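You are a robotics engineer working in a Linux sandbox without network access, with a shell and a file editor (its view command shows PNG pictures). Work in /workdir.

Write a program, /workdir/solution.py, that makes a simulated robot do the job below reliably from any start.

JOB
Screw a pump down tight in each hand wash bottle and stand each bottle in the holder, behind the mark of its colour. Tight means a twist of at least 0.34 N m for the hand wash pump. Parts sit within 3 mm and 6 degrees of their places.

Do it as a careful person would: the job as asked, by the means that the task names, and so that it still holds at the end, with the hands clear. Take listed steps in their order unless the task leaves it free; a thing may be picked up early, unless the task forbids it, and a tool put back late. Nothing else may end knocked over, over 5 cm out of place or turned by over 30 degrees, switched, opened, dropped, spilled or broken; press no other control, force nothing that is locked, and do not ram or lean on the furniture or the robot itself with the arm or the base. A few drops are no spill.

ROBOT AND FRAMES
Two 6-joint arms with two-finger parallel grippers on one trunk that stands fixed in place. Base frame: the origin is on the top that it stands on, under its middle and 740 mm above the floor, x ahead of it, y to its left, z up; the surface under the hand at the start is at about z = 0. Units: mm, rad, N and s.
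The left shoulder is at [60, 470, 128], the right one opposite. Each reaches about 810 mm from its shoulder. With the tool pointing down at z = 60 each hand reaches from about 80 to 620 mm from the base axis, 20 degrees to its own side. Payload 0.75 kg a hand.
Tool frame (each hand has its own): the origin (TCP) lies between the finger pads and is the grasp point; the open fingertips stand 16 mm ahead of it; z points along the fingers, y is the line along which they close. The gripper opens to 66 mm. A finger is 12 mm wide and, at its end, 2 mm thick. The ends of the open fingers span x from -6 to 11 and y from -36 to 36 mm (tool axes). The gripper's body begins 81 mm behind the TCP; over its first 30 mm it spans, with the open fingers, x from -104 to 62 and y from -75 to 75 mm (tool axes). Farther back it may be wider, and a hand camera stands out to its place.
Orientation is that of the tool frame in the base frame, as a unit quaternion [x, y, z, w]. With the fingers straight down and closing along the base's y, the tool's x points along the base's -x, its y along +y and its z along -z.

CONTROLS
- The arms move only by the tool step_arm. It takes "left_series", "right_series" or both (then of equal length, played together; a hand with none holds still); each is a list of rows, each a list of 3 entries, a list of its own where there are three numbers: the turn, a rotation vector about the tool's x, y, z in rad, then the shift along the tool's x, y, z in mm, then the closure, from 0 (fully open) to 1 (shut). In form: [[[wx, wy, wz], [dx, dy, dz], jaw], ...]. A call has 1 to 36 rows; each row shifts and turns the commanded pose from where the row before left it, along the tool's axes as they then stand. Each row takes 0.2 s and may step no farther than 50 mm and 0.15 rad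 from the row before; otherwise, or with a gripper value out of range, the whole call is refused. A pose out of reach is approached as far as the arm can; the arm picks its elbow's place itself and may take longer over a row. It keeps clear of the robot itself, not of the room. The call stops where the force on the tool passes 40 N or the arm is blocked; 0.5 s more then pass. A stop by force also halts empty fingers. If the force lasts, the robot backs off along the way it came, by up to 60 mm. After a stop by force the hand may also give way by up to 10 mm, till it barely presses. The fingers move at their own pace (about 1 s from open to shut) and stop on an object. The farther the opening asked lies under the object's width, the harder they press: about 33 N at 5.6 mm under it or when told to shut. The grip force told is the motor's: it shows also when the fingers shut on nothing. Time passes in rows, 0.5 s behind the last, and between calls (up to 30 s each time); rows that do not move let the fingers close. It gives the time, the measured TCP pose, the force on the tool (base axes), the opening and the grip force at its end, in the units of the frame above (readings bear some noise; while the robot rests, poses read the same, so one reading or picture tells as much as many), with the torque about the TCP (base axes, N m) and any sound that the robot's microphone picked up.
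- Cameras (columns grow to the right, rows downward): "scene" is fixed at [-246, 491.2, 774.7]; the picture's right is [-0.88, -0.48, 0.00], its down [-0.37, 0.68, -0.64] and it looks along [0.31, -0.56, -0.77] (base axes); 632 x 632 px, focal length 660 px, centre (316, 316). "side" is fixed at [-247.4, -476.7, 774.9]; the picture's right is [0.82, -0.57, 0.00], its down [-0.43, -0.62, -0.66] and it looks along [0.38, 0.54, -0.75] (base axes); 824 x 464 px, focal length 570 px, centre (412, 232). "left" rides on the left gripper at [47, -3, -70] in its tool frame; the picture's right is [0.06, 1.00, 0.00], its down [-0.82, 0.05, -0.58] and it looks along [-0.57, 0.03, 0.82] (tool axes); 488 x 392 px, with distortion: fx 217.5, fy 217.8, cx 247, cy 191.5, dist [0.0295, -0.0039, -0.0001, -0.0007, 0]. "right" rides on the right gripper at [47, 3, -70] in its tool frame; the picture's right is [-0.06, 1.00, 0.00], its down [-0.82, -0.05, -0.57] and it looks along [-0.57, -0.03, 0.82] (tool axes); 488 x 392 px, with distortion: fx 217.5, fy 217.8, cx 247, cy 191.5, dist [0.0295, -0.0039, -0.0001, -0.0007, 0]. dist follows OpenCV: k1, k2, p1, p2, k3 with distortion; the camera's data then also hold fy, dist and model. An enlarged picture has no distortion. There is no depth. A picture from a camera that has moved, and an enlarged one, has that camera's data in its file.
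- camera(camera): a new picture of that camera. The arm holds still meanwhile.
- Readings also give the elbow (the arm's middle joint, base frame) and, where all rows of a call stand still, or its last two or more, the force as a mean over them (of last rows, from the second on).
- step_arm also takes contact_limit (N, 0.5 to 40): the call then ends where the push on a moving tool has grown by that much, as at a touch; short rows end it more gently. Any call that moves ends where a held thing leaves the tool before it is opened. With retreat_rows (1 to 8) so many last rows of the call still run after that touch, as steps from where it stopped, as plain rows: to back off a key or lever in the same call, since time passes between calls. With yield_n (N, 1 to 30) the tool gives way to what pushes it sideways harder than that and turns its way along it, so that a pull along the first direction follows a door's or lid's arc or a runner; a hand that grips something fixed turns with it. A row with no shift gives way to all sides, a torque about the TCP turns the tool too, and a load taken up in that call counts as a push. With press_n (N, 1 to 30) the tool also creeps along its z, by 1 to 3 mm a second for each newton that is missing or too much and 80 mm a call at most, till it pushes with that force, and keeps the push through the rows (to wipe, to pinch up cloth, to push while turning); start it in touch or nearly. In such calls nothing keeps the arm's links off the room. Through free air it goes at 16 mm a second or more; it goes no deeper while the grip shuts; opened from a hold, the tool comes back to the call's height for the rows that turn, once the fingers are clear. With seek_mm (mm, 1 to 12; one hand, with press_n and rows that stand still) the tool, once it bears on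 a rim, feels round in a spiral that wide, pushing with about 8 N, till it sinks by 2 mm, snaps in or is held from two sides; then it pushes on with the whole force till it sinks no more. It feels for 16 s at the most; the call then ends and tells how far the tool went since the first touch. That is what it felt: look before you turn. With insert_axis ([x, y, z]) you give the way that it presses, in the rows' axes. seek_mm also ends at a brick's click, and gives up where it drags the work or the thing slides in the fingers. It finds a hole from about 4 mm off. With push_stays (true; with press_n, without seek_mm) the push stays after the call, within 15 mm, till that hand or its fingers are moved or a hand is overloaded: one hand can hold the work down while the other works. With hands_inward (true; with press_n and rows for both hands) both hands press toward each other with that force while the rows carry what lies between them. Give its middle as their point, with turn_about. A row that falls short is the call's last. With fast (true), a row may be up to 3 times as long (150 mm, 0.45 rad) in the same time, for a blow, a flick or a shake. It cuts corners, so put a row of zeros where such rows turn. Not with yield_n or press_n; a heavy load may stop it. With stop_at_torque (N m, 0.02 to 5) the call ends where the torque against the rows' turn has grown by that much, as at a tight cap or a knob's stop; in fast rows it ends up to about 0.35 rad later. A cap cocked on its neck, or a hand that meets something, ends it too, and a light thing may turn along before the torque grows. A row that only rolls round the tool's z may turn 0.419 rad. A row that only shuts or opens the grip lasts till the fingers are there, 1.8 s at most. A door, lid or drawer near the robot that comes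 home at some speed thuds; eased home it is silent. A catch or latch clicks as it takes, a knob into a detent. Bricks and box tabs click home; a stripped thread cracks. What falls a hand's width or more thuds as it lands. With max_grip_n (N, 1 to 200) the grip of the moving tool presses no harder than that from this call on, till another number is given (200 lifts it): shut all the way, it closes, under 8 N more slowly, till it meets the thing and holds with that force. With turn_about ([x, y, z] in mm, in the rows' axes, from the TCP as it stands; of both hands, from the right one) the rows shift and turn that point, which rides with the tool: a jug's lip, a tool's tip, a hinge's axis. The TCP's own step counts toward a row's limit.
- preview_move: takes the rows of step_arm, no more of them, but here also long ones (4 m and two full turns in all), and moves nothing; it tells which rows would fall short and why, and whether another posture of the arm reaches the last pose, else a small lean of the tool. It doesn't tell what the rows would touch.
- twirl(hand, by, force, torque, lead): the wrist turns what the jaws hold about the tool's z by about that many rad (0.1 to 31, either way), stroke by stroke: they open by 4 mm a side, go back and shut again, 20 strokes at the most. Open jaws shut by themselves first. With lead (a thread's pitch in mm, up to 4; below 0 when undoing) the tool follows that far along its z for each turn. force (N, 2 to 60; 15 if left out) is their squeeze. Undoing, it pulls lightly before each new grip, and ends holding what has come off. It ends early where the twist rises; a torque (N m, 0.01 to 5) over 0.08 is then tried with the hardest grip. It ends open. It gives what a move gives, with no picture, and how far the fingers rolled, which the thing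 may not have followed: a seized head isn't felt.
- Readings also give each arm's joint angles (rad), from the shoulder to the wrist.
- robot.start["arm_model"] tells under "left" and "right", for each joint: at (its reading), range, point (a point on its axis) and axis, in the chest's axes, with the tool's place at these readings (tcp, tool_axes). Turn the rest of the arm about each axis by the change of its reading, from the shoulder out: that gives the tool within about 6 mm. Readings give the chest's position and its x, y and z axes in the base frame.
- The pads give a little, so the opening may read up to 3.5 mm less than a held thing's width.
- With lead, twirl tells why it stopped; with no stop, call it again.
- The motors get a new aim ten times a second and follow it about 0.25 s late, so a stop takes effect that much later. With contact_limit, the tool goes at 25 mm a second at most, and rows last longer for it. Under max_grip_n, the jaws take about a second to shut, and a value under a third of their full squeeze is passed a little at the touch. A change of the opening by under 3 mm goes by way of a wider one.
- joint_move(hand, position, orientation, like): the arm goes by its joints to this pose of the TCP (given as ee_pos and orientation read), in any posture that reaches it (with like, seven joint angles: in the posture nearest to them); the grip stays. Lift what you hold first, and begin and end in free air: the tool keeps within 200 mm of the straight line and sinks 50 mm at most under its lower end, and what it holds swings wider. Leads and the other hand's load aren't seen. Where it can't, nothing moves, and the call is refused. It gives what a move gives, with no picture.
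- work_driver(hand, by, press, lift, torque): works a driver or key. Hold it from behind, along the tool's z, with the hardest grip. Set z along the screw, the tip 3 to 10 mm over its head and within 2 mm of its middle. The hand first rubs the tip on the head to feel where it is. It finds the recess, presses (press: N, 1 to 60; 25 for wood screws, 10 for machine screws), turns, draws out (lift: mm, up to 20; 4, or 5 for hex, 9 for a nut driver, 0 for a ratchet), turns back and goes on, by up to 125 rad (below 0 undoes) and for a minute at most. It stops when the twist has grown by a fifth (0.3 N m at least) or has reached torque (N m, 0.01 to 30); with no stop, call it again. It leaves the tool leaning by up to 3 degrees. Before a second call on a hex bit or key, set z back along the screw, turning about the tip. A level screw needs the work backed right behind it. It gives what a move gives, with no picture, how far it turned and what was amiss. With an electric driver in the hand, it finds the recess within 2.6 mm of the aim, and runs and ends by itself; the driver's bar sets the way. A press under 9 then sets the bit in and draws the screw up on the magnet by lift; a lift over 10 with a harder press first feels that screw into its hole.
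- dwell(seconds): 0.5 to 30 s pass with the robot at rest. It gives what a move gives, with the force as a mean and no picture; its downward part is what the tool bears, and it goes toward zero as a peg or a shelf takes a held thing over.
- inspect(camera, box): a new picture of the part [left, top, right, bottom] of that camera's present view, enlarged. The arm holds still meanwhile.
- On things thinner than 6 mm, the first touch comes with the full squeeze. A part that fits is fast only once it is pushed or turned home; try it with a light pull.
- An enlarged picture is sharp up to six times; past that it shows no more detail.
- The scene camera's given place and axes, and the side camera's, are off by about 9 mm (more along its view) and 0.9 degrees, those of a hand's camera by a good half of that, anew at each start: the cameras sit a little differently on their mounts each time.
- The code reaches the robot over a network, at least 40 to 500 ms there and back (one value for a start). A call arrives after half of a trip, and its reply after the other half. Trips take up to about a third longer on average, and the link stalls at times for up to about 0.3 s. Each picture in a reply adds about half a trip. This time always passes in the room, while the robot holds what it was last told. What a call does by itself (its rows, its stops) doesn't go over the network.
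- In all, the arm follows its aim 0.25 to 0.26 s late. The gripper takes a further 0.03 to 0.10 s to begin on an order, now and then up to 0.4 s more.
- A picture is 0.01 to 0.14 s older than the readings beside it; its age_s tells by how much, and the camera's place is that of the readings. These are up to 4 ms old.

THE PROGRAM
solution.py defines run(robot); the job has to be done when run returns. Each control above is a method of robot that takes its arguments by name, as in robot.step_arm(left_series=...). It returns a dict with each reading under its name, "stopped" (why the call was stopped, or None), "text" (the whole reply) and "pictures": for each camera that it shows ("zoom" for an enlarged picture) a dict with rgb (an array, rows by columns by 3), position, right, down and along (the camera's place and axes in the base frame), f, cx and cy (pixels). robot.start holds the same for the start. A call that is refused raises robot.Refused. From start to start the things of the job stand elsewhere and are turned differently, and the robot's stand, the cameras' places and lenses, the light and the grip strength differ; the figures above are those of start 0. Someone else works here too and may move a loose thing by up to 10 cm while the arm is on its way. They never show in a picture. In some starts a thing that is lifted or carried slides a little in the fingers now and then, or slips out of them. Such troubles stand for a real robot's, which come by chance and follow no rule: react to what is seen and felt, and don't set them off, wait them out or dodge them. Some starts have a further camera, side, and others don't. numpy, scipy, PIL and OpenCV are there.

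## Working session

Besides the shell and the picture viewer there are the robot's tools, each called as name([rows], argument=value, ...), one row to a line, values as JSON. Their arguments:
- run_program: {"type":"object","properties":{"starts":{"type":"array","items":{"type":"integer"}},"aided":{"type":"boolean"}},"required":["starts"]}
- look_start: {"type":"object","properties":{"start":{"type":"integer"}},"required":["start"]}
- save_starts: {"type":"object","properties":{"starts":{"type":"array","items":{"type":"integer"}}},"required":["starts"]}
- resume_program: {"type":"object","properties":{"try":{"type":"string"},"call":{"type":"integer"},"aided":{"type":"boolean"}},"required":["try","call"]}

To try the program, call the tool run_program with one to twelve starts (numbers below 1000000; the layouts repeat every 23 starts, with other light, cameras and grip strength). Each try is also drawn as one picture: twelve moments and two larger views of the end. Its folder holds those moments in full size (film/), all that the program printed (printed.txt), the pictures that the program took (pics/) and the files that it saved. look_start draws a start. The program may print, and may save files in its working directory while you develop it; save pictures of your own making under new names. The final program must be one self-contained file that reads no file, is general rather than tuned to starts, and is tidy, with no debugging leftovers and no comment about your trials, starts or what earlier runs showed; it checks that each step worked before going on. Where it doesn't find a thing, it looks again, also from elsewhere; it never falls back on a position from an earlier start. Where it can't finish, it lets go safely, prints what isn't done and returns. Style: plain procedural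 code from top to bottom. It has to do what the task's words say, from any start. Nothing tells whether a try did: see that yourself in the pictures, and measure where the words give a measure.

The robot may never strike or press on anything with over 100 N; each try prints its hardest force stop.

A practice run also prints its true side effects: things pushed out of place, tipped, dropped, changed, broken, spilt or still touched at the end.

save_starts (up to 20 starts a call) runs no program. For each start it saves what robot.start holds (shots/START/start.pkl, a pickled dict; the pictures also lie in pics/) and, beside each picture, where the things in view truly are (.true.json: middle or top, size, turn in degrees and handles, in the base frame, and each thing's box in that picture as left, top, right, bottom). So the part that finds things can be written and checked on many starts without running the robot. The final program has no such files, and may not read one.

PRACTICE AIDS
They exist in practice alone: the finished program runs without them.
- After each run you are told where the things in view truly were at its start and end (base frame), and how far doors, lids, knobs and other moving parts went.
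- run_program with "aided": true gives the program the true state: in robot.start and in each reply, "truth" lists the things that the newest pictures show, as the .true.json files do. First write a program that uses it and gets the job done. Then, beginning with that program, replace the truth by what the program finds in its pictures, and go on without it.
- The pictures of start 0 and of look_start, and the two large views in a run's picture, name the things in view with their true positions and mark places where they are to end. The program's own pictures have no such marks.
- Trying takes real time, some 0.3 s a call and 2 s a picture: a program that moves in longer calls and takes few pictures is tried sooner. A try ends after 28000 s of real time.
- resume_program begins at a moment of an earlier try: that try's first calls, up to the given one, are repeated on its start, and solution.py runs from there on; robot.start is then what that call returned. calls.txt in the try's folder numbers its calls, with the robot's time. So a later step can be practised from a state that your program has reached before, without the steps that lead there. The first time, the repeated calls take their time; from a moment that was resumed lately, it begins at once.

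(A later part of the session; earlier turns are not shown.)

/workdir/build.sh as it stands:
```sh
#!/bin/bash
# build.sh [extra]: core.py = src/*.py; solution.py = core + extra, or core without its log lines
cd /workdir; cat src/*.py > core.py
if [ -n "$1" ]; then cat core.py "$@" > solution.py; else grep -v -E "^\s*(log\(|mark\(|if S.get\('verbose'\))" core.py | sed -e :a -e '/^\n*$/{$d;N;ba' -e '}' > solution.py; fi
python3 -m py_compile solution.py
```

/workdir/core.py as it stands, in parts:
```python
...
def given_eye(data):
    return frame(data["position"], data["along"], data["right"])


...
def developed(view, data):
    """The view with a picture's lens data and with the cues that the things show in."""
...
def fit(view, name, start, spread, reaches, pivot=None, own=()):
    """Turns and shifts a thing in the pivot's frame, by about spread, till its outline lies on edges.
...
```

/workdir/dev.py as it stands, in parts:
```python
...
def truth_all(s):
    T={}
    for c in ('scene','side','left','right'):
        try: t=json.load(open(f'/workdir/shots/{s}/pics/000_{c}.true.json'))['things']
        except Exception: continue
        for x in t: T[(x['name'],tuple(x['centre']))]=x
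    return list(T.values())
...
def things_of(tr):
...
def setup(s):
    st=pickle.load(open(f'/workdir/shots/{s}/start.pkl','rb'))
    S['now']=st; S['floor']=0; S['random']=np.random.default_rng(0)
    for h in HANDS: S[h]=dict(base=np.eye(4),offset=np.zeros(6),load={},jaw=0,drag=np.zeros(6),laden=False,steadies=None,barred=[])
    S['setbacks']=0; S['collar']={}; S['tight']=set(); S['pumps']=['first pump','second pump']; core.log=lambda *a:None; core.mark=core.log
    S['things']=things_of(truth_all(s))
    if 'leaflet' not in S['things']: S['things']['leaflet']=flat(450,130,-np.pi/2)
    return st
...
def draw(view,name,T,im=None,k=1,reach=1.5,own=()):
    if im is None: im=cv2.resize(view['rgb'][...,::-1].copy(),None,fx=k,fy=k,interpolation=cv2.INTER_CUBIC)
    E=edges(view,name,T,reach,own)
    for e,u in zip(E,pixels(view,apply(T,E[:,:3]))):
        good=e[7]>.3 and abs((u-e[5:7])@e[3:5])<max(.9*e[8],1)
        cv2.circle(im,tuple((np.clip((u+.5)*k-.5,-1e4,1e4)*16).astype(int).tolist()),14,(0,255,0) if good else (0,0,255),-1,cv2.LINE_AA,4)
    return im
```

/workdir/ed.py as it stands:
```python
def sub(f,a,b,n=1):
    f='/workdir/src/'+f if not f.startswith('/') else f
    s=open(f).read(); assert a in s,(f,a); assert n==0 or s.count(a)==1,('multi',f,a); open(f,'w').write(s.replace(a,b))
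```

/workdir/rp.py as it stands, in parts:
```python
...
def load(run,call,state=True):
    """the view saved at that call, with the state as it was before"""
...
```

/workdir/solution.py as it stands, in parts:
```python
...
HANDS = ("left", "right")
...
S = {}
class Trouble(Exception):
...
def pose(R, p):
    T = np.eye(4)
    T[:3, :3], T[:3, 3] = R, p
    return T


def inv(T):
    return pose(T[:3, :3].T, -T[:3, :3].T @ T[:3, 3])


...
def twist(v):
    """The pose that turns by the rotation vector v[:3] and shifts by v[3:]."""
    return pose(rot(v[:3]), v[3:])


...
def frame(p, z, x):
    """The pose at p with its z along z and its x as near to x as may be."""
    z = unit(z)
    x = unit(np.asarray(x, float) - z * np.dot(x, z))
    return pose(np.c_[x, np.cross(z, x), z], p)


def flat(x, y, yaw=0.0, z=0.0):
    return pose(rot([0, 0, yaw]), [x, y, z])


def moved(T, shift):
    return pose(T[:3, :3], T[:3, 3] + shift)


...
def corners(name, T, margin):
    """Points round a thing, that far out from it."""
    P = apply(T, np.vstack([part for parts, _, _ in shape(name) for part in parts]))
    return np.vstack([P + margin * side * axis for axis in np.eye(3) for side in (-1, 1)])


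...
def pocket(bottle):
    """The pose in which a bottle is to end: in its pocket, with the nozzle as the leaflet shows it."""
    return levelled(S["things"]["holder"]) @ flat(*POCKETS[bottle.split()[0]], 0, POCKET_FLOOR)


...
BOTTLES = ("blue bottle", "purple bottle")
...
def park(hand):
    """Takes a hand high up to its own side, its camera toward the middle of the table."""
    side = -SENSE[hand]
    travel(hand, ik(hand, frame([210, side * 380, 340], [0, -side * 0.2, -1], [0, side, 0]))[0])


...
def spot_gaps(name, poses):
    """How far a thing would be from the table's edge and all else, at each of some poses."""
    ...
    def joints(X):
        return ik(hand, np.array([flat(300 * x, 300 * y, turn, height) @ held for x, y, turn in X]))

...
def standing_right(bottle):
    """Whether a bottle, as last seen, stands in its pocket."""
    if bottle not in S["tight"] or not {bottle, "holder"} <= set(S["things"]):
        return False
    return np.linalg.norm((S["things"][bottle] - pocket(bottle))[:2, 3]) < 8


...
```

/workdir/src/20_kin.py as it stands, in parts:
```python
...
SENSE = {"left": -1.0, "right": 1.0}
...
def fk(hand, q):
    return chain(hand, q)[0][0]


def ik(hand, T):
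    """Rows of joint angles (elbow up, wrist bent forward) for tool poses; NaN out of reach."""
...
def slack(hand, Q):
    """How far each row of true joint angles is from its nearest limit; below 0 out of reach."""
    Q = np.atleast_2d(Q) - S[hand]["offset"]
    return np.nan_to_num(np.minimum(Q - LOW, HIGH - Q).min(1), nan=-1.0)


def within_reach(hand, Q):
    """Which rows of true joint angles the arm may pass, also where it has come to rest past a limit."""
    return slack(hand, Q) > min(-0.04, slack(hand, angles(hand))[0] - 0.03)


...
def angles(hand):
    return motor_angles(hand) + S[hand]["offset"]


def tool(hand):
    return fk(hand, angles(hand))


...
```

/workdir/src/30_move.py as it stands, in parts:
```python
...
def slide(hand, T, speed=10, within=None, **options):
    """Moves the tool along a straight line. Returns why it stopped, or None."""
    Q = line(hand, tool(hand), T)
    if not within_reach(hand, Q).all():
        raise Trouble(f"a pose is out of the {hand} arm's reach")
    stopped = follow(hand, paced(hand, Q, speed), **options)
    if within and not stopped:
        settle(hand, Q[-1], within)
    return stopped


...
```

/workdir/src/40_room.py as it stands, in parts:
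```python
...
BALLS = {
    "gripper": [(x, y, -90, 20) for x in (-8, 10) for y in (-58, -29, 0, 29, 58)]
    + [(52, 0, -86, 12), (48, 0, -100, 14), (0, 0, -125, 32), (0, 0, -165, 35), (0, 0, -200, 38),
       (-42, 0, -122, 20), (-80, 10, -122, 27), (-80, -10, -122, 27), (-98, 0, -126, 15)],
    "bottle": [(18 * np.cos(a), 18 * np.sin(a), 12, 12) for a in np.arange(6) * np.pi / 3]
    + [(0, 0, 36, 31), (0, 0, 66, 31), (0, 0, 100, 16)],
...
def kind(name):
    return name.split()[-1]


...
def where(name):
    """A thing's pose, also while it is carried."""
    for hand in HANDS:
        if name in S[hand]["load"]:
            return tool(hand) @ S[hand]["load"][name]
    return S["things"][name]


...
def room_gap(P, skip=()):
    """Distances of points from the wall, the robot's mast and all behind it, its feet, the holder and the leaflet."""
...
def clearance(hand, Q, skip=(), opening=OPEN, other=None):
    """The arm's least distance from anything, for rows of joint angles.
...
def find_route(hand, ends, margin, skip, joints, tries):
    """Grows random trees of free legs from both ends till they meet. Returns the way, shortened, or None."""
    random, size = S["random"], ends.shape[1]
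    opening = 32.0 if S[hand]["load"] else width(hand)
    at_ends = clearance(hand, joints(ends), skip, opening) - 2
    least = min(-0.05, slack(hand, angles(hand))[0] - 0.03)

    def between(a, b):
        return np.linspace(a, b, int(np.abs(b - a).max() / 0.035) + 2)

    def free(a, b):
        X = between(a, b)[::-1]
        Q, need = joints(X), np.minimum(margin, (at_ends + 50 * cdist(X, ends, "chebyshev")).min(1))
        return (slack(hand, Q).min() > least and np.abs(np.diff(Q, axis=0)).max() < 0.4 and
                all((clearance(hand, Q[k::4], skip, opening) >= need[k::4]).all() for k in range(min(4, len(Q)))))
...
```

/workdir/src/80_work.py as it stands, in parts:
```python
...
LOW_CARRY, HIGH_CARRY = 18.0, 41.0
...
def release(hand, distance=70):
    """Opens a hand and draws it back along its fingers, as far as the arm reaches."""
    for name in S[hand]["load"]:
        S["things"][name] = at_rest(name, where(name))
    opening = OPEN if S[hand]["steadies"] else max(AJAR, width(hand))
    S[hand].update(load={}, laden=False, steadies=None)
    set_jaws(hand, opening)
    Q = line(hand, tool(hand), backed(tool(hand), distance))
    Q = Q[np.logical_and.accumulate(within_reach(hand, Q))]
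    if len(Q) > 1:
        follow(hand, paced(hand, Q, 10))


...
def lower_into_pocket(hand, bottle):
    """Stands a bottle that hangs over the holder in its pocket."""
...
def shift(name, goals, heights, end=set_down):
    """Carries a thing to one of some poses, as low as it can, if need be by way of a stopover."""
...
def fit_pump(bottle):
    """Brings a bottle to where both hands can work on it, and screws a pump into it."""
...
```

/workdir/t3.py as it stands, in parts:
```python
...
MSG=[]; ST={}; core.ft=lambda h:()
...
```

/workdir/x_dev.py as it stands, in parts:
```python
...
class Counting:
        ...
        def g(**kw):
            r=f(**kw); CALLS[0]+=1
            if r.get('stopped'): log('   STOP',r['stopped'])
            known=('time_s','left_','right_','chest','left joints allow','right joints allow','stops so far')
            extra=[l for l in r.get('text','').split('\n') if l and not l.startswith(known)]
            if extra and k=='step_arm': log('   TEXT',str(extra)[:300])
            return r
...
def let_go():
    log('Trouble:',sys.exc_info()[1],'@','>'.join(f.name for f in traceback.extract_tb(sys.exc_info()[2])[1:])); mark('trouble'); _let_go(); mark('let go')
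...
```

```bash
cd /workdir && cat > t.py <<'E'
from ed import sub
sub('20_kin.py','''def within_reach(hand, Q):
    """Which rows of true joint angles the arm may pass, also where it has come to rest past a limit."""
    return slack(hand, Q) > min(-0.04, slack(hand, angles(hand))[0] - 0.03)
''','''def least_slack(hand):
    """The least slack that the arm's next move may have; it allows for an arm that rests past a limit."""
    return min(-0.04, slack(hand, angles(hand))[0] - 0.03)
''')
sub('30_move.py','''    if not within_reach(hand, Q).all():''','''    if slack(hand, Q).min() < least_slack(hand):''')
sub('40_room.py','''    at_ends = clearance(hand, joints(ends), skip, opening) - 2
    least = min(-0.05, slack(hand, angles(hand))[0] - 0.03)
''','''    at_ends, least = clearance(hand, joints(ends), skip, opening) - 2, least_slack(hand) - 0.01
''')
sub('80_work.py','''within_reach(hand, Q))]''','''slack(hand, Q) > least_slack(hand))]''')
E
python3 t.py && ./build.sh x_dev.py && cp final_1.py solution.py
cat > t5.py <<'E'
"""dry run with sloppy arms, made-up layouts and the retry loop. usage: t5.py 'range(..)' [real]"""
import t3
from t3 import *
RND=np.random.default_rng(0)
def follow(h,Q,**k):
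    t3.follow(h,Q)
    q=S[h]['q']
    T=fk(h,q); e=ik(h,moved(T,RND.normal(0,[1.0,1.0,1.3])))[0]
    if not np.isnan(e).any() and np.abs(e-q).max()<0.2: S[h]['q']=e+RND.normal(0,[0,0,0,.004,.004,.004])
core.follow=follow
def settle(h,q,within=1): S[h]['q']=q.copy()
core.settle=settle
def in_hand(h,n):
    T=where(n); g=tool(h); hinge=pose(g[:3,:3],g[:3,3])
    S[h]['load'][n]=twist([0,RND.normal(0,0.012),0,RND.normal(0,.3),0,RND.normal(0,.4)])@S[h]['load'][n]
    return inv(S[h]['load'][n])
core.in_hand=in_hand
def sight(h,n): S['things'][n]=moved(S['things'][n],np.r_[RND.normal(0,.7,2),0])
core.sight=sight
def made_up(rnd):
    L=[things_of(truth_all(s)) for s in range(23)]
    while True:
        W={}
        for n in L[0]:
            T=rnd.choice([l[n] for l in L if n in l])
            turn=rnd.normal(0,{'leaflet':.04,'holder':.12}.get(n,.25))
            W[n]=moved(flat(0,0,turn)@moved(T,-T[:3,3]*[1,1,0]),T[:3,3]*[1,1,0]+np.r_[rnd.normal(0,15,2),0])
        if rnd.uniform()<.2: W['blue bottle'],W['purple bottle']=W['purple bottle'],W['blue bottle']
        S['things']=W
        if all(spot_gaps(n,[W[n]])[0]>(22 if 'bottle' in n else 15) for n in W if kind(n) in BALLS) and room_gap(corners('holder',W['holder'],0),('holder',)).min()>30: return
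def survey():
    for h in HANDS: park(h)
def work():
    survey()
    order = BOTTLES[::-1] if S["setbacks"] % 2 else BOTTLES
    for b in order:
        if b not in S['tight']: core.fit_pump(b)
    for b in order:
        if not standing_right(b): core.shift(b, [pocket(b)], [HIGH_CARRY], lambda hand, name, _: lower_into_pocket(hand, name))
    survey()
def prepare(s,real):
    global RND
    setup(s%23); S['random']=np.random.default_rng(s); RND=np.random.default_rng(s); MSG.clear(); core.log=lg
    ST.clear(); ST.update(rows=0,jump=0); S['failures']=(Trouble,ValueError)
    for h in HANDS:
        side=-SENSE[h]; S[h].update(q=ik(h, frame([210, side * 380, 340], [0, -side * 0.2, -1], [0, side, 0]))[0],w=66.)
    if not real: made_up(np.random.default_rng(s))
def dry(s,real):
    prepare(s,real); t=time.time()
    while S['setbacks']<8:
        try: work(); break
        except S['failures'] as e:
            MSG.append('TROUBLE '+str(e)+' @'+'>'.join(f.name for f in traceback.extract_tb(e.__traceback__)[2:])); S['setbacks']+=1; let_go()
    print(s,'FAIL' if S['setbacks']>=8 else 'ok%d'%S['setbacks'],' | '.join(MSG),'jump %.2f sim %.0fs cpu %.0fs'%(ST['jump'],ST['rows']*.2,time.time()-t),flush=True)
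if __name__=='__main__':
    for s in eval(sys.argv[1]): dry(s,len(sys.argv)>2)
E
export OPENBLAS_NUM_THREADS=1; (timeout 560 python3 t5.py 'range(100,200,2)' > p1.out 2>&1 & timeout 560 python3 t5.py 'range(101,200,2)' > p2.out 2>&1; wait); cat p1.out p2.out | cut -c1-420
```

```text
100 ok0 ST(190,-165) | blue r h18 (190,-165) | second pump l h18 (280,330) [z-1 g49] | ST(24,168) | blue r h41 (264,123) | purple l h41 (237,32) jump 0.13 sim 543s cpu 8s
102 ok0 ST(235,-135) | blue r h18 (235,-135) | second pump l h18 (220,300) [z0 g19] | ST(25,255) | purple l h18 (25,255) | blue r h41 (170,101) | purple l h41 (157,6) jump 0.14 sim 542s cpu 11s
104 ok0 ST(112,-107) | second pump l h18 (310,345) [z-1 g26] | ST(52,167) | blue l h41 (227,90) | purple l h41 (248,-3) jump 0.13 sim 474s cpu 8s
106 ok0 second pump l h18 (235,285) [z-2 g25] | ST(0,234) | first pump r h18 (250,-270) [z0 g68] | ST(85,-180) | purple r h18 (85,-180) | blue l h41 (216,74) | purple r h41 (228,-21) jump 0.13 sim 572s cpu 13s
108 ok0 second pump l h18 (295,315) [z-1 g32] | ST(40,210) | blue l h18 (40,210) | first pump r h18 (250,-225) [z0 g66] | ST(-4,-218) | blue l h41 (210,114) | purple r h41 (234,22) jump 0.13 sim 519s cpu 14s
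110 ok0 first pump r h18 (325,-300) [z0 g40] | ST(70,-240) | blue r h18 (70,-240) | [m16] | second pump l h18 (235,330) [z-1 g26] | ST(96,127) | blue r h41 (196,-110) | purple l h41 (159,-23) jump 0.13 sim 560s cpu 11s
112 ok0 first pump r h18 (295,-225) [z0 g42] | ST(52,-148) | second pump l h18 (235,330) [z-1 g24] | ST(40,195) | purple l h18 (40,195) | blue r h41 (216,42) | purple l h41 (213,137) jump 0.14 sim 539s cpu 10s
114 ok0 second pump l h18 (295,315) [z-1 g28] | ST(46,205) | ST(205,-135) | purple r h18 (205,-135) | blue l h41 (253,142) | purple r h41 (248,47) jump 0.14 sim 488s cpu 6s
116 ok0 first pump r h18 (265,-195) [z-72 g41] | ST(40,-180) | blue r h18 (40,-180) | second pump l h18 (310,300) [z0 g28] | ST(40,195) | purple l h18 (40,195) | blue r h41 (223,68) | purple l h41 (230,-27) jump 0.14 sim 582s cpu 11s
118 ok0 first pump r h18 (280,-300) [z-72 g27] | ST(67,-169) | second pump l h18 (205,270) [z0 g27] | ST(40,195) | purple l h18 (40,195) | blue l h41 (241,106) | purple l h41 (223,13) jump 0.14 sim 524s cpu 11s
120 ok0 first pump r h18 (250,-270) [z0 g30] | ST(46,-139) | second pump l h18 (220,300) [z-1 g30] | ST(40,135) | purple l h18 (40,135) | blue r h41 (282,74) | purple l h41 (270,-20) jump 0.13 sim 567s cpu 9s
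122 ok0 second pump l h18 (235,330) [z0 g28] | ST(40,240) | blue l h18 (40,240) | ST(18,-163) | blue l h41 (178,82) | purple r h41 (186,-12) jump 0.13 sim 534s cpu 9s
124 ok0 ST(295,-180) | blue r h18 (295,-180) | second pump l h18 (295,360) [z-2 g32] | ST(205,210) | purple l h18 (205,210) | blue r h41 (176,26) | purple l h41 (198,-67) jump 0.14 sim 540s cpu 10s
126 ok0 first pump r h18 (280,-300) [z-1 g26] | ST(-20,-270) | blue r h18 (-20,-270) | second pump l h18 (295,360) [z0 g28] | ST(17,143) | blue r h41 (192,-135) | purple l h41 (120,-74) jump 0.14 sim 556s cpu 10s
128 ok0 second pump l h18 (295,360) [z-1 g43] | ST(175,255) | blue l h18 (175,255) | ST(265,-240) | purple r h18 (265,-240) | blue l h41 (167,52) | purple r h41 (175,-43) jump 0.14 sim 515s cpu 7s
130 ok0 ST(295,240) | [m4] | blue l h18 (295,240) | [m4] | first pump r h18 (295,-180) [z0 g23] | ST(-9,-158) | blue l h41 (189,113) | purple r h41 (162,22) jump 0.14 sim 505s cpu 13s
132 ok0 first pump r h18 (220,-285) [z-1 g28] | ST(85,-180) | blue r h18 (85,-180) | ST(295,225) | purple l h18 (295,225) | blue r h41 (215,81) | purple l h41 (213,-14) jump 0.14 sim 543s cpu 8s
134 ok0 second pump l h18 (220,300) [z-72 g19] | ST(40,240) | blue l h18 (40,240) | ST(250,-165) | purple r h18 (250,-165) | blue l h41 (186,96) | purple r h41 (213,5) jump 0.14 sim 540s cpu 8s
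136 ok0 ST(250,-195) | blue r h18 (250,-195) | second pump l h18 (250,360) [z0 g35] | ST(154,250) | blue r h41 (238,92) | purple l h41 (218,-1) jump 0.14 sim 526s cpu 9s
138 ok0 ST(55,-135) | blue r h18 (55,-135) | second pump l h18 (190,285) [z0 g40] | ST(40,195) | purple l h18 (40,195) | blue l h41 (210,97) | purple l h41 (227,3) jump 0.14 sim 514s cpu 9s
140 ok0 ST(220,-225) | blue r h18 (220,-225) | ST(280,240) | purple l h18 (280,240) | blue r h41 (216,65) | purple l h41 (225,-29) jump 0.14 sim 528s cpu 6s
142 ok0 first pump r h18 (280,-300) [z-1 g39] | ST(40,-240) | blue r h18 (40,-240) | ST(127,107) | blue r h41 (211,-154) | purple l h41 (173,-67) jump 0.14 sim 521s cpu 6s
144 ok0 first pump r h18 (250,-315) [z-1 g29] | ST(145,-150) | blue r h18 (145,-150) | second pump l h18 (295,360) [z-2 g36] | ST(55,195) | purple l h18 (55,195) | blue l h41 (258,129) | purple l h41 (227,39) jump 0.14 sim 560s cpu 11s
146 ok0 first pump r h18 (205,-270) [z-72 g33] | ST(85,-195) | blue r h18 (85,-195) | ST(295,225) | purple l h18 (295,225) | blue r h41 (221,36) | purple l h41 (217,-59) jump 0.14 sim 545s cpu 10s
148 ok0 first pump r h18 (205,-270) [z0 g23] | ST(11,-170) | ST(115,0) | purple l h18 (115,0) | blue r h41 (222,96) | purple r h41 (255,7) jump 0.13 sim 521s cpu 9s
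150 ok4 ST(235,-150) | blue r h18 (235,-150) | second pump l h18 (160,270) [z-0 g22] | second pump l h18 (160,270) [z0 g40] | second pump l h18 (175,255) [z0 g38] | TROUBLE there is no place to work on the purple bottle @fit_pump | second pump l h18 (160,270) [z0 g58] | second pump l h18 (160,270) [z0 g39] | second pump l h18 (160,270) [z0 g37] | TROUBLE there is no place to work on the purple bottle @fit_pump | seco
152 ok0 ST(40,-150) | blue r h18 (40,-150) | second pump l h18 (235,285) [z-73 g31] | ST(25,240) | purple l h18 (25,240) | blue l h41 (183,112) | purple l h41 (159,20) jump 0.14 sim 576s cpu 9s
154 ok0 first pump r h18 (175,-285) [z-2 g30] | ST(40,-150) | blue r h18 (40,-150) | second pump l h18 (220,300) [z0 g50] | ST(40,240) | purple l h18 (40,240) | blue l h41 (193,99) | purple l h41 (187,4) jump 0.14 sim 593s cpu 14s
156 ok0 second pump l h18 (235,240) [z-1 g29] | ST(40,240) | blue l h18 (40,240) | first pump r h18 (220,-285) [z-1 g28] | ST(-5,-154) | blue l h41 (185,83) | purple r h41 (191,-12) jump 0.14 sim 555s cpu 13s
158 ok0 first pump r h18 (310,-285) [z0 g36] | ST(172,-138) | second pump l h18 (250,315) [z0 g39] | ST(40,240) | purple l h18 (40,240) | blue r h41 (183,112) | purple l h41 (189,17) jump 0.14 sim 579s cpu 12s
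160 ok0 ST(-20,-180) | blue r h18 (-20,-180) | ST(295,240) | purple l h18 (295,240) | blue r h41 (210,74) | VIA purple l h41 (310,60) | purple l h41 (231,-18) jump 0.14 sim 544s cpu 8s
162 ok0 second pump l h18 (220,300) [z-74 g22] | ST(25,240) | blue l h18 (25,240) | first pump r h18 (220,-240) [z0 g33] | ST(75,-163) | blue l h41 (168,114) | purple r h41 (183,20) jump 0.14 sim 531s cpu 11s
164 ok0 first pump r h18 (235,-255) [z-1 g35] | ST(45,-132) | second pump l h18 (160,270) [z-2 g26] | ST(40,165) | purple l h18 (40,165) | blue l h41 (264,104) | purple l h41 (252,9) jump 0.14 sim 523s cpu 11s
166 ok0 first pump r h18 (220,-285) [z2 g29] | ST(40,-135) | blue r h18 (40,-135) | second pump l h18 (190,285) [z-1 g45] | ST(40,210) | purple l h18 (40,210) | blue r h41 (234,108) | purple l h41 (203,18) jump 0.14 sim 567s cpu 12s
168 ok0 ST(175,-150) | blue r h18 (175,-150) | second pump l h18 (250,315) [z0 g24] | ST(40,240) | purple l h18 (40,240) | blue r h41 (200,132) | purple l h41 (181,39) jump 0.14 sim 501s cpu 9s
170 ok0 first pump r h18 (235,-300) [z-1 g25] | ST(-6,-204) | ST(-20,210) | purple l h18 (-20,210) | blue r h41 (193,52) | purple l h41 (204,-42) jump 0.13 sim 519s cpu 10s
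172 ok0 ST(265,-240) | blue r h18 (265,-240) | second pump l h18 (235,285) [z-2 g27] | ST(55,225) | purple l h18 (55,225) | blue r h41 (190,72) | purple l h41 (202,-22) jump 0.14 sim 537s cpu 10s
174 ok0 first pump r h18 (220,-285) [z0 g37] | ST(70,-240) | blue r h18 (70,-240) | ST(160,165) | purple l h18 (160,165) | blue r h41 (216,-82) | purple l h41 (146,-17) jump 0.14 sim 525s cpu 11s
176 ok2 first pump r h18 (145,-300) [z0 g44] | ST(40,-135) | blue r h18 (40,-135) | [m4] | second pump l h18 (280,330) [z5 g18] | TROUBLE the left arm finds no free way @fit_pump>shift>carry>level_route>route | [m4] | second pump l h18 (235,330) [z5 g20] | TROUBLE the left arm finds no free way @fit_pump>shift>carry>level_route>route | [m4] | second pump l h18 (265,255) [z3 g16] | [m4] | ST(54,223) | blue r h41 (215,
178 ok0 ST(130,-195) | blue r h18 (130,-195) | second pump l h18 (220,300) [z-73 g35] | ST(55,225) | purple l h18 (55,225) | blue r h41 (195,67) | purple l h41 (214,-26) jump 0.14 sim 519s cpu 7s
180 ok0 first pump r h18 (220,-285) [z0 g37] | ST(40,-135) | blue r h18 (40,-135) | second pump l h18 (295,360) [z0 g11] | ST(70,255) | purple l h18 (70,255) | blue l h41 (195,96) | purple l h41 (170,5) jump 0.14 sim 558s cpu 13s
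182 ok0 ST(235,-195) | blue r h18 (235,-195) | ST(235,255) | purple l h18 (235,255) | blue r h41 (176,73) | purple l h41 (199,-20) jump 0.14 sim 471s cpu 7s
184 ok0 ST(57,-158) | ST(40,165) | purple l h18 (40,165) | blue r h41 (247,17) | purple l h41 (231,111) jump 0.13 sim 487s cpu 6s
186 ok0 first pump r h18 (175,-285) [z-0 g17] | ST(59,-123) | second pump l h18 (250,270) [z0 g48] | ST(25,240) | purple l h18 (25,240) | blue r h41 (181,107) | purple l h41 (151,17) jump 0.13 sim 533s cpu 10s
188 ok0 first pump r h18 (190,-300) [z0 g20] | ST(-0,-188) | second pump l h18 (250,270) [z3 g15] | ST(-5,240) | purple l h18 (-5,240) | VIA blue r h41 (310,0) | blue l h41 (170,108) | purple l h41 (151,15) jump 0.14 sim 611s cpu 12s
101 ok0 first pump r h18 (265,-285) [z0 g67] | ST(40,-135) | blue r h18 (40,-135) | second pump l h18 (190,285) [z0 g30] | ST(40,210) | purple l h18 (40,210) | blue r h41 (214,111) | purple l h41 (194,19) jump 0.14 sim 566s cpu 12s
103 ok0 ST(55,-120) | blue r h18 (55,-120) | second pump l h18 (280,330) [z0 g21] | ST(40,210) | purple l h18 (40,210) | blue r h41 (201,72) | purple l h41 (208,166) jump 0.14 sim 535s cpu 8s
105 ok0 ST(40,-135) | blue r h18 (40,-135) | second pump l h18 (295,360) [z-1 g34] | ST(70,117) | blue l h41 (230,209) | purple l h41 (234,114) jump 0.14 sim 530s cpu 9s
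107 ok0 first pump r h18 (220,-240) [z0 g50] | ST(115,-150) | blue r h18 (115,-150) | second pump l h18 (205,270) [z-1 g32] | ST(40,210) | purple l h18 (40,210) | blue r h41 (209,92) | purple l h41 (250,6) jump 0.14 sim 542s cpu 15s
109 ok0 first pump r h18 (265,-240) [z0 g34] | ST(61,-161) | second pump l h18 (250,315) [z0 g33] | ST(0,199) | blue r h41 (244,37) | purple l h41 (236,132) jump 0.14 sim 544s cpu 13s
111 ok0 ST(190,-210) | blue r h18 (190,-210) | second pump l h18 (250,270) [z-2 g29] | ST(40,240) | purple l h18 (40,240) | blue r h41 (185,62) | purple l h41 (189,-33) jump 0.14 sim 544s cpu 10s
113 ok0 ST(235,165) | blue l h18 (235,165) | ST(-20,-225) | purple r h18 (-20,-225) | blue l h41 (167,16) | purple r h41 (173,-79) jump 0.13 sim 500s cpu 7s
115 ok0 ST(55,-120) | blue r h18 (55,-120) | second pump l h18 (295,360) [z0 g34] | ST(40,210) | purple l h18 (40,210) | blue r h41 (216,105) | purple l h41 (197,12) jump 0.14 sim 510s cpu 8s
117 ok0 second pump l h18 (220,255) [z0 g28] | ST(40,210) | blue l h18 (40,210) | ST(130,-135) | purple r h18 (130,-135) | blue l h41 (225,22) | purple r h41 (210,116) jump 0.14 sim 519s cpu 8s
119 ok0 second pump l h18 (205,270) [z-2 g35] | ST(40,210) | blue l h18 (40,210) | first pump r h18 (205,-270) [z0 g69] | ST(-16,-214) | blue l h41 (210,100) | purple r h41 (189,7) jump 0.14 sim 550s cpu 10s
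121 ok0 first pump r h18 (190,-255) [z0 g33] | ST(59,-131) | second pump l h18 (130,300) [z0 g28] | ST(40,180) | purple l h18 (40,180) | blue r h41 (222,42) | purple l h41 (230,137) jump 0.14 sim 540s cpu 10s
123 ok0 first pump r h18 (250,-315) [z-3 g31] | ST(75,-151) | second pump l h18 (235,285) [z0 g29] | ST(-5,240) | purple l h18 (-5,240) | blue r h41 (162,124) | purple l h41 (188,32) jump 0.13 sim 532s cpu 11s
125 ok0 first pump r h18 (10,-255) [z-0 g26] | ST(100,-210) | blue r h18 (100,-210) | second pump l h18 (310,345) [z-1 g40] | ST(55,195) | purple l h18 (55,195) | blue r h41 (218,71) | purple l h41 (208,-24) jump 0.14 sim 554s cpu 11s
127 ok0 ST(40,-135) | blue r h18 (40,-135) | second pump l h18 (310,345) [z0 g33] | ST(280,255) | purple l h18 (280,255) | VIA blue l h41 (250,60) | blue l h41 (155,127) | purple l h41 (162,33) jump 0.14 sim 603s cpu 9s
129 ok0 second pump l h18 (220,300) [z0 g26] | ST(40,240) | blue l h18 (40,240) | ST(141,-118) | blue l h41 (210,122) | purple r h41 (181,31) jump 0.13 sim 490s cpu 6s
131 ok0 first pump r h18 (250,-225) [z0 g38] | ST(56,-137) | second pump l h18 (235,285) [z0 g47] | ST(40,225) | purple l h18 (40,225) | blue r h41 (203,114) | purple l h41 (231,24) jump 0.14 sim 561s cpu 11s
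133 ok0 ST(235,-225) | blue r h18 (235,-225) | ST(235,165) | purple l h18 (235,165) | blue r h41 (221,-54) | purple l h41 (142,-1) jump 0.13 sim 503s cpu 5s
135 ok0 ST(250,-255) | blue r h18 (250,-255) | second pump l h18 (55,240) [z0 g19] | ST(85,135) | purple l h18 (85,135) | blue r h41 (208,-16) | purple l h41 (184,-108) jump 0.14 sim 565s cpu 7s
137 ok0 ST(145,-135) | blue r h18 (145,-135) | second pump l h18 (220,255) [z0 g45] | ST(40,180) | purple l h18 (40,180) | blue r h41 (237,99) | purple l h41 (240,4) jump 0.14 sim 518s cpu 7s
139 ok0 first pump r h18 (10,-255) [z0 g24] | ST(175,-270) | blue r h18 (175,-270) | ST(205,225) | purple l h18 (205,225) | blue r h41 (189,13) | purple l h41 (151,-74) jump 0.13 sim 547s cpu 8s
141 ok0 second pump l h18 (235,285) [z0 g18] | ST(40,240) | blue l h18 (40,240) | first pump r h18 (265,-240) [z0 g55] | ST(35,-143) | blue l h41 (201,111) | purple r h41 (195,16) jump 0.14 sim 535s cpu 11s
143 ok0 ST(280,-240) | blue r h18 (280,-240) | second pump l h18 (265,300) [z-1 g30] | ST(40,210) | purple l h18 (40,210) | blue r h41 (199,29) | purple l h41 (201,-66) jump 0.13 sim 550s cpu 8s
145 ok0 first pump r h18 (220,-285) [z-1 g26] | ST(25,-255) | blue r h18 (25,-255) | second pump l h18 (310,345) [z-3 g29] | ST(149,267) | blue r h41 (214,-104) | purple l h41 (140,-44) jump 0.14 sim 549s cpu 10s
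147 ok0 first pump r h18 (145,-300) [z0 g38] | ST(8,-150) | second pump l h18 (280,330) [z0 g46] | ST(40,210) | purple l h18 (40,210) | VIA blue r h41 (100,-60) | blue l h41 (220,124) | purple l h41 (199,31) jump 0.14 sim 592s cpu 12s
149 ok0 first pump r h18 (235,-210) [z0 g66] | ST(-7,-156) | ST(40,195) | purple l h18 (40,195) | blue l h41 (221,117) | VIA purple l h41 (145,15) | purple l h41 (256,29) jump 0.14 sim 535s cpu 10s
151 ok0 second pump l h18 (235,285) [z-75 g26] | ST(40,240) | blue l h18 (40,240) | first pump r h18 (220,-285) [z0 g32] | ST(40,-135) | purple r h18 (40,-135) | blue l h41 (183,97) | purple r h41 (218,9) jump 0.13 sim 567s cpu 14s
153 ok0 ST(250,-135) | blue r h18 (250,-135) | second pump l h18 (295,315) [z0 g25] | ST(235,240) | purple l h18 (235,240) | blue r h41 (125,115) | purple l h41 (161,27) jump 0.14 sim 539s cpu 8s
155 ok0 first pump r h18 (295,-270) [z0 g67] | ST(100,-150) | blue r h18 (100,-150) | ST(40,225) | purple l h18 (40,225) | blue r h41 (212,123) | purple l h41 (193,30) jump 0.14 sim 534s cpu 13s
157 ok0 first pump r h18 (235,-300) [z-1 g32] | ST(26,-235) | ST(205,195) | purple l h18 (205,195) | blue r h41 (174,6) | purple l h41 (199,-85) jump 0.13 sim 487s cpu 10s
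159 ok0 ST(190,-150) | blue r h18 (190,-150) | second pump l h18 (235,285) [z0 g54] | ST(40,225) | purple l h18 (40,225) | blue r h41 (213,126) | purple l h41 (192,33) jump 0.13 sim 545s cpu 10s
161 ok0 first pump r h18 (85,-285) [z0 g25] | ST(138,-141) | second pump l h18 (160,270) [z-1 g36] | ST(3,148) | blue l h41 (264,116) | purple l h41 (229,28) jump 0.14 sim 502s cpu 11s
163 ok0 ST(25,-195) | blue r h18 (25,-195) | second pump l h18 (265,300) [z0 g37] | ST(40,240) | purple l h18 (40,240) | blue r h41 (182,69) | purple l h41 (200,-24) jump 0.13 sim 535s cpu 11s
165 ok0 first pump r h18 (235,-300) [z-72 g28] | ST(107,-146) | second pump l h18 (235,285) [z-72 g22] | ST(23,208) | blue r h41 (234,22) | purple l h41 (222,117) jump 0.14 sim 508s cpu 11s
167 ok0 ST(115,-135) | blue r h18 (115,-135) | second pump l h18 (235,330) [z-74 g25] | ST(25,255) | purple l h18 (25,255) | blue l h41 (200,125) | purple l h41 (191,31) jump 0.14 sim 572s cpu 10s
169 ok0 first pump r h18 (40,-240) [z0 g31] | ST(145,-195) | blue r h18 (145,-195) | second pump l h18 (235,285) [z-2 g30] | ST(55,240) | purple l h18 (55,240) | blue r h41 (177,83) | purple l h41 (174,-12) jump 0.14 sim 546s cpu 13s
171 ok0 first pump r h18 (190,-300) [z0 g45] | ST(40,-195) | blue r h18 (40,-195) | second pump l h18 (295,360) [z0 g31] | ST(40,210) | purple l h18 (40,210) | blue r h41 (198,66) | purple l h41 (215,-27) jump 0.13 sim 582s cpu 13s
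173 ok0 ST(160,-195) | blue r h18 (160,-195) | second pump l h18 (220,300) [z-75 g24] | ST(55,225) | purple l h18 (55,225) | blue r h41 (200,102) | purple l h41 (222,10) jump 0.14 sim 542s cpu 9s
175 ok0 ST(88,-139) | second pump l h18 (205,315) [z-75 g31] | ST(40,210) | purple l h18 (40,210) | blue r h41 (223,50) | purple l h41 (209,144) jump 0.14 sim 505s cpu 8s
177 ok1 first pump r h18 (25,-225) [z2 g23] | first pump r h18 (25,-225) [z2 g27] | first pump r h18 (25,-225) [z2 g26] | TROUBLE there is no place to work on the blue bottle @fit_pump | second pump l h18 (280,285) [z-1 g29] | ST(145,225) | purple l h18 (145,225) | first pump r h18 (40,-240) [z2 g26] | ST(205,-225) | blue r h18 (205,-225) | purple l h41 (158,-50) | blue r h41 (159,45) jump 0.14 sim 651s cpu 23s
179 ok0 ST(40,-240) | blue r h18 (40,-240) | second pump l h18 (145,285) [z-3 g24] | ST(17,141) | blue r h41 (228,-102) | purple l h41 (161,-34) jump 0.13 sim 534s cpu 9s
181 ok0 first pump r h18 (190,-210) [z0 g36] | ST(24,-131) | second pump l h18 (-5,300) [z0 g17] | ST(85,255) | purple l h18 (85,255) | blue r h41 (215,119) | purple l h41 (223,24) jump 0.14 sim 527s cpu 12s
183 ok0 second pump l h18 (280,240) [z-77 g24] | ST(100,255) | blue l h18 (100,255) | first pump r h18 (205,-270) [z-2 g32] | ST(115,-165) | purple r h18 (115,-165) | blue l h41 (226,80) | purple r h41 (245,-14) jump 0.13 sim 582s cpu 14s
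185 ok0 first pump r h18 (235,-255) [z0 g70] | ST(33,-143) | second pump l h18 (295,360) [z-2 g30] | ST(40,180) | purple l h18 (40,180) | VIA blue r h41 (100,0) | blue l h41 (243,206) | purple l h41 (232,112) jump 0.14 sim 565s cpu 12s
187 ok0 first pump r h18 (250,-315) [z0 g22] | ST(55,-240) | blue r h18 (55,-240) | second pump l h18 (220,300) [z0 g42] | ST(40,135) | purple l h18 (40,135) | blue r h41 (199,-121) | purple r h41 (161,-33) jump 0.14 sim 553s cpu 14s
189 ok0 second pump l h18 (250,315) [z0 g36] | ST(40,135) | blue l h18 (40,135) | first pump r h18 (265,-285) [z-2 g26] | ST(-5,-255) | purple r h18 (-5,-255) | blue l h41 (173,-45) | purple r h41 (165,-140) jump 0.14 sim 585s cpu 14s
191 ok0 first pump r h18 (235,-300) [z0 g30] | ST(70,-180) | blue r h18 (70,-180) | second pump l h18 (265,300) [z-1 g53] | ST(40,195) | purple l h18 (40,195) | blue r h41 (219,81) | purple l h41 (223,-14) jump 0.14 sim 560s cpu 13s
193 ok0 first pump r h18 (220,-285) [z-3 g22] | ST(55,-255) | blue r h18 (55,-255) | [m16] | ST(190,180) | purple l h18 (190,180) | blue r h41 (162,2) | purple l h41 (174,-92) jump 0.14 sim 558s cpu 11s
195 ok0 ST(22,-139) | second pump l h18 (220,300) [z0 g38] | ST(40,225) | purple l h18 (40,225) | blue r h41 (206,103) | purple l h41 (205,8) jump 0.14 sim 562s cpu 10s
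197 ok0 first pump r h18 (295,-315) [z0 g24] | ST(175,-165) | blue r h18 (175,-165) | second pump l h18 (235,285) [z-1 g24] | ST(16,202) | blue r h41 (224,109) | purple l h41 (228,14) jump 0.13 sim 559s cpu 15s
199 ok0 first pump r h18 (235,-300) [z-2 g31] | ST(-21,-211) | second pump l h18 (175,300) [z0 g8] | ST(8,196) | blue r h41 (205,-7) | purple l h41 (197,-102) jump 0.13 sim 493s cpu 11s
```

```bash
cd /workdir && grep -n "def sight" -A16 src/80_work.py | head -24; grep -h " sight " runs/031_*/log.txt | head -8; python3 - <<'E'
import glob,re
rows=[]
for f in sorted(glob.glob('/workdir/runs/03[1]_*/log.txt')+glob.glob('/workdir/runs/028_*/log.txt')):
    for l in open(f):
        if ' sight ' in l: rows.append((f.split('/')[-2],l.strip()))
print(len(rows))
import numpy as np
for r,l in rows:
    m=re.search(r'\((.*)\)',l)
    if 'None' in l or (m and float(m.group(1).split()[0])<0.72): print(r,l[:150])
E
```

```text
7:def sight(hand, name):
8-    """Looks closely at a thing from where the hand is. Notes its place and returns the view."""
9-    T = S["things"][name]
10-    view = picture(hand, corners(name, T, 15))
11-    found = match(view, name, T, share=0.4)
12-    log("sight", hand, name, found and (found[0][:3, 3], found[0][:3, 3] - T[:3, 3], found[1], found[2]))
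13-    if found and found[1] > 0.65:
14-        S["things"][name] = found[0]
15-    elif not (found and np.linalg.norm((found[0] - T)[:3, 3]) < 3 or recheck(picture(hand), [name])):
16-        raise Trouble(f"the {name} is not where it was")
17-    return view
18-
19-
20-def grasp(hand, name, grip, thickness):
21-    """Slides the open hand to a grip and closes it."""
22-    if slide(hand, grip, 6, within=1.0):
23-        raise Trouble(f"the {hand} hand met something on its way to the {name}")
--
251:def sight_neck(hand, bottle):
252-    """Measures a steadied bottle's place past the pump that hangs over it."""
253-    T = S["things"][bottle]
254-    view, neck = picture(hand, corners(bottle, T, 10)), bottle.replace("bottle", "neck")
255-    fits = [fit(view, neck, moved(T, [x, y, 0]), [0.005, 0.005, 0, 4, 4, 1], (2, 1.5, 1.2), own=[bottle])
256-            for x in (-3, 0, 3) for y in (-3, 0, 3)]
 214.0 #78 sight right first pump ([ 199.71 -224.38   15.78] [ 0.73 -2.09 -0.06] 0.99 191)
 217.4 #81 sight right first pump ([ 199.63 -224.48   15.51] [-0.08 -0.1  -0.27] 1.00 180)
 237.4 #94 sight right first pump ([ 263.93 -240.25   15.94] [-0.22 -0.06  0.14] 0.99 193)
 251.9 #99 sight right blue bottle ([  -8.4  -208.76   -0.45] [-0.64  0.03 -0.36] 0.96 117)
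 256.4 #101 sight right blue bottle ([  -9.16 -208.8    -0.53] [-0.76 -0.04 -0.08] 0.97 115)
 276.7 #115 sight right blue bottle ([  26.11 -255.16   -0.56] [-0.51 -0.03 -0.56] 0.97 118)
 296.4 #125 sight left blue bottle ([  24.87 -254.45    1.21] [-1.24  0.7   1.76] 0.95 126)
 298.9 #127 sight left blue bottle ([  24.24 -254.76    0.42] [-0.63 -0.31 -0.79] 0.94 120)
715Traceback (most recent call last):
  File "<stdin>", line 10, in <module>
ValueError: could not convert string to float: '[183.38'
```

```bash
cd /workdir && cat > st.py <<'E'
import glob,re,sys,numpy as np
rows=[]
for f in sorted(sum([glob.glob(f'/workdir/runs/{r}_*/log.txt') for r in sys.argv[1:]],[])):
    for l in open(f):
        if ' sight ' in l: rows.append((f.split('/')[-2],l.strip()))
print(len(rows))
for r,l in rows:
    if 'None' in l or float(l.split()[-2])<0.76: print(r,l[:150])
E
python3 st.py 028 031
cat > a5.py <<'E'
from dev import *
setup(1); 
run='runs/038_start231/pics/'
for f in ('288_zoom','291_zoom','292_right','314_zoom','316_zoom'):
    d=json.load(open(run+f+'.json')); d['rgb']=cv2.imread(run+f+'.png')[...,::-1].copy()
    v=developed(dict(camera='right',eye=given_eye(d),blockers=np.array([[0,0,-1000,1.]])),d)
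    S['things']={}
    e=v['eye']; p=e[:3,3]+e[:3,2]*[1,1,0]*(150 if f[:3] in('288','314') else 115)
    best=None
    for dx in (-20,0,20):
      for dy in (-20,0,20):
        T=flat(p[0]+dx,p[1]+dy); S['things']['purple bottle']=T
        r=fit(v,'purple bottle',T,np.array([.06,.06,0,20,20,5]),(16,11,7,4,2.5,1.5,1.5))
        if best is None or r[1]*r[2]>best[1]*best[2]: best=r
    print(f,e[:3,3],best[0][:3,3],best[0][:3,2],best[1:3])
    cv2.imwrite(f'v/d{f}.png',draw(v,'purple bottle',best[0]))
ims=[cv2.resize(cv2.imread(f'v/d{f}.png'),(520,420)) for f in ('288_zoom','291_zoom','292_right','314_zoom','316_zoom','316_zoom')]
cv2.imwrite('v/m.png',np.vstack([np.hstack(ims[:3]),np.hstack(ims[3:])]))
E
OPENBLAS_NUM_THREADS=1 python3 a5.py
```

```text
715
028_start1 712.2 #370 sight right blue bottle ([ 185.94 -130.89    0.02] [0.07 1.5  0.02] 0.71 171)
028_start1 726.5 #381 sight right blue bottle ([ 184.05 -134.26   -0.16] [-2.56 -3.4  -0.16] 0.50 150)
028_start1 1565.4 #919 sight left blue bottle ([ 179.75 -138.8     0.66] [-0.49 -0.46 -0.33] 0.67 195)
028_start1 1675.2 #990 sight right purple bottle ([ -2.39 150.78   1.32] [-1.14  7.3   1.35] 0.61 218)
028_start1 1679.2 #993 sight right purple bottle ([ -1.65 150.57   0.39] [ 0.39 -0.11 -0.82] 0.74 174)
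028_start15 358.1 #150 sight right blue bottle ([ 236.06 -254.92    0.19] [-0.8  -2.23  0.19] 0.74 154)
028_start15 854.6 #446 sight left purple bottle ([188.67  17.88   7.8 ] [-0.89  0.97  0.8 ] 0.73 185)
028_start18 243.9 #100 sight left blue bottle ([ 280.81 -103.7     1.24] [-0.29  0.1   0.67] 0.66 131)
028_start8 1050.3 #540 sight right purple bottle ([ 74.14 186.23  -0.65] [ 0.28  6.26 -0.61] 0.64 214)
028_start8 1055.8 #544 sight right purple bottle ([ 73.92 186.22  -0.38] [-0.52  0.46  0.12] 0.65 201)
031_start101 578.9 #296 sight right purple bottle ([ 63.04 183.31  -0.1 ] [-0.11  0.19 -0.4 ] 0.62 130)
031_start104 649.0 #336 sight left purple bottle ([ 15.2  195.45  -0.53] [-4.45 -1.11 -0.53] 0.73 163)
031_start104 724.4 #383 sight left blue bottle ([245.83 124.23   7.13] [ 0.11 -0.07  0.13] 0.75 184)
031_start105 492.6 #227 sight left second pump None
031_start107 828.6 #427 sight left purple bottle ([187.62  17.16   7.69] [-0.17  0.37  0.69] 0.75 191)
031_start24 259.9 #103 sight left blue bottle ([ 174.21 -136.23    1.09] [-0.99 -0.59  0.55] 0.68 129)
288_zoom [116.6  54.6  33.1] [ 61.6  195.14  -9.67] [-0.1  -0.06  0.99] (np.float64(0.8695180646492591), 128)
291_zoom [105.7  88.3  22.1] [ 62.5  199.57 -11.33] [-0.08 -0.12  0.99] (np.float64(0.8317877142130937), 123)
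292_right [105.7  88.3  22.1] [ 63.54 195.16  -5.78] [-0.12 -0.02  0.99] (np.float64(0.7393772224704902), 133)
314_zoom [116.   48.1  29.3] [ 60.82 193.01  -8.6 ] [-0.12 -0.01  0.99] (np.float64(0.9093575212829084), 125)
316_zoom [104.7  91.7  25.4] [ 64.67 195.41  -6.18] [-0.12 -0.01  0.99] (np.float64(0.9585946590854783), 132)
```

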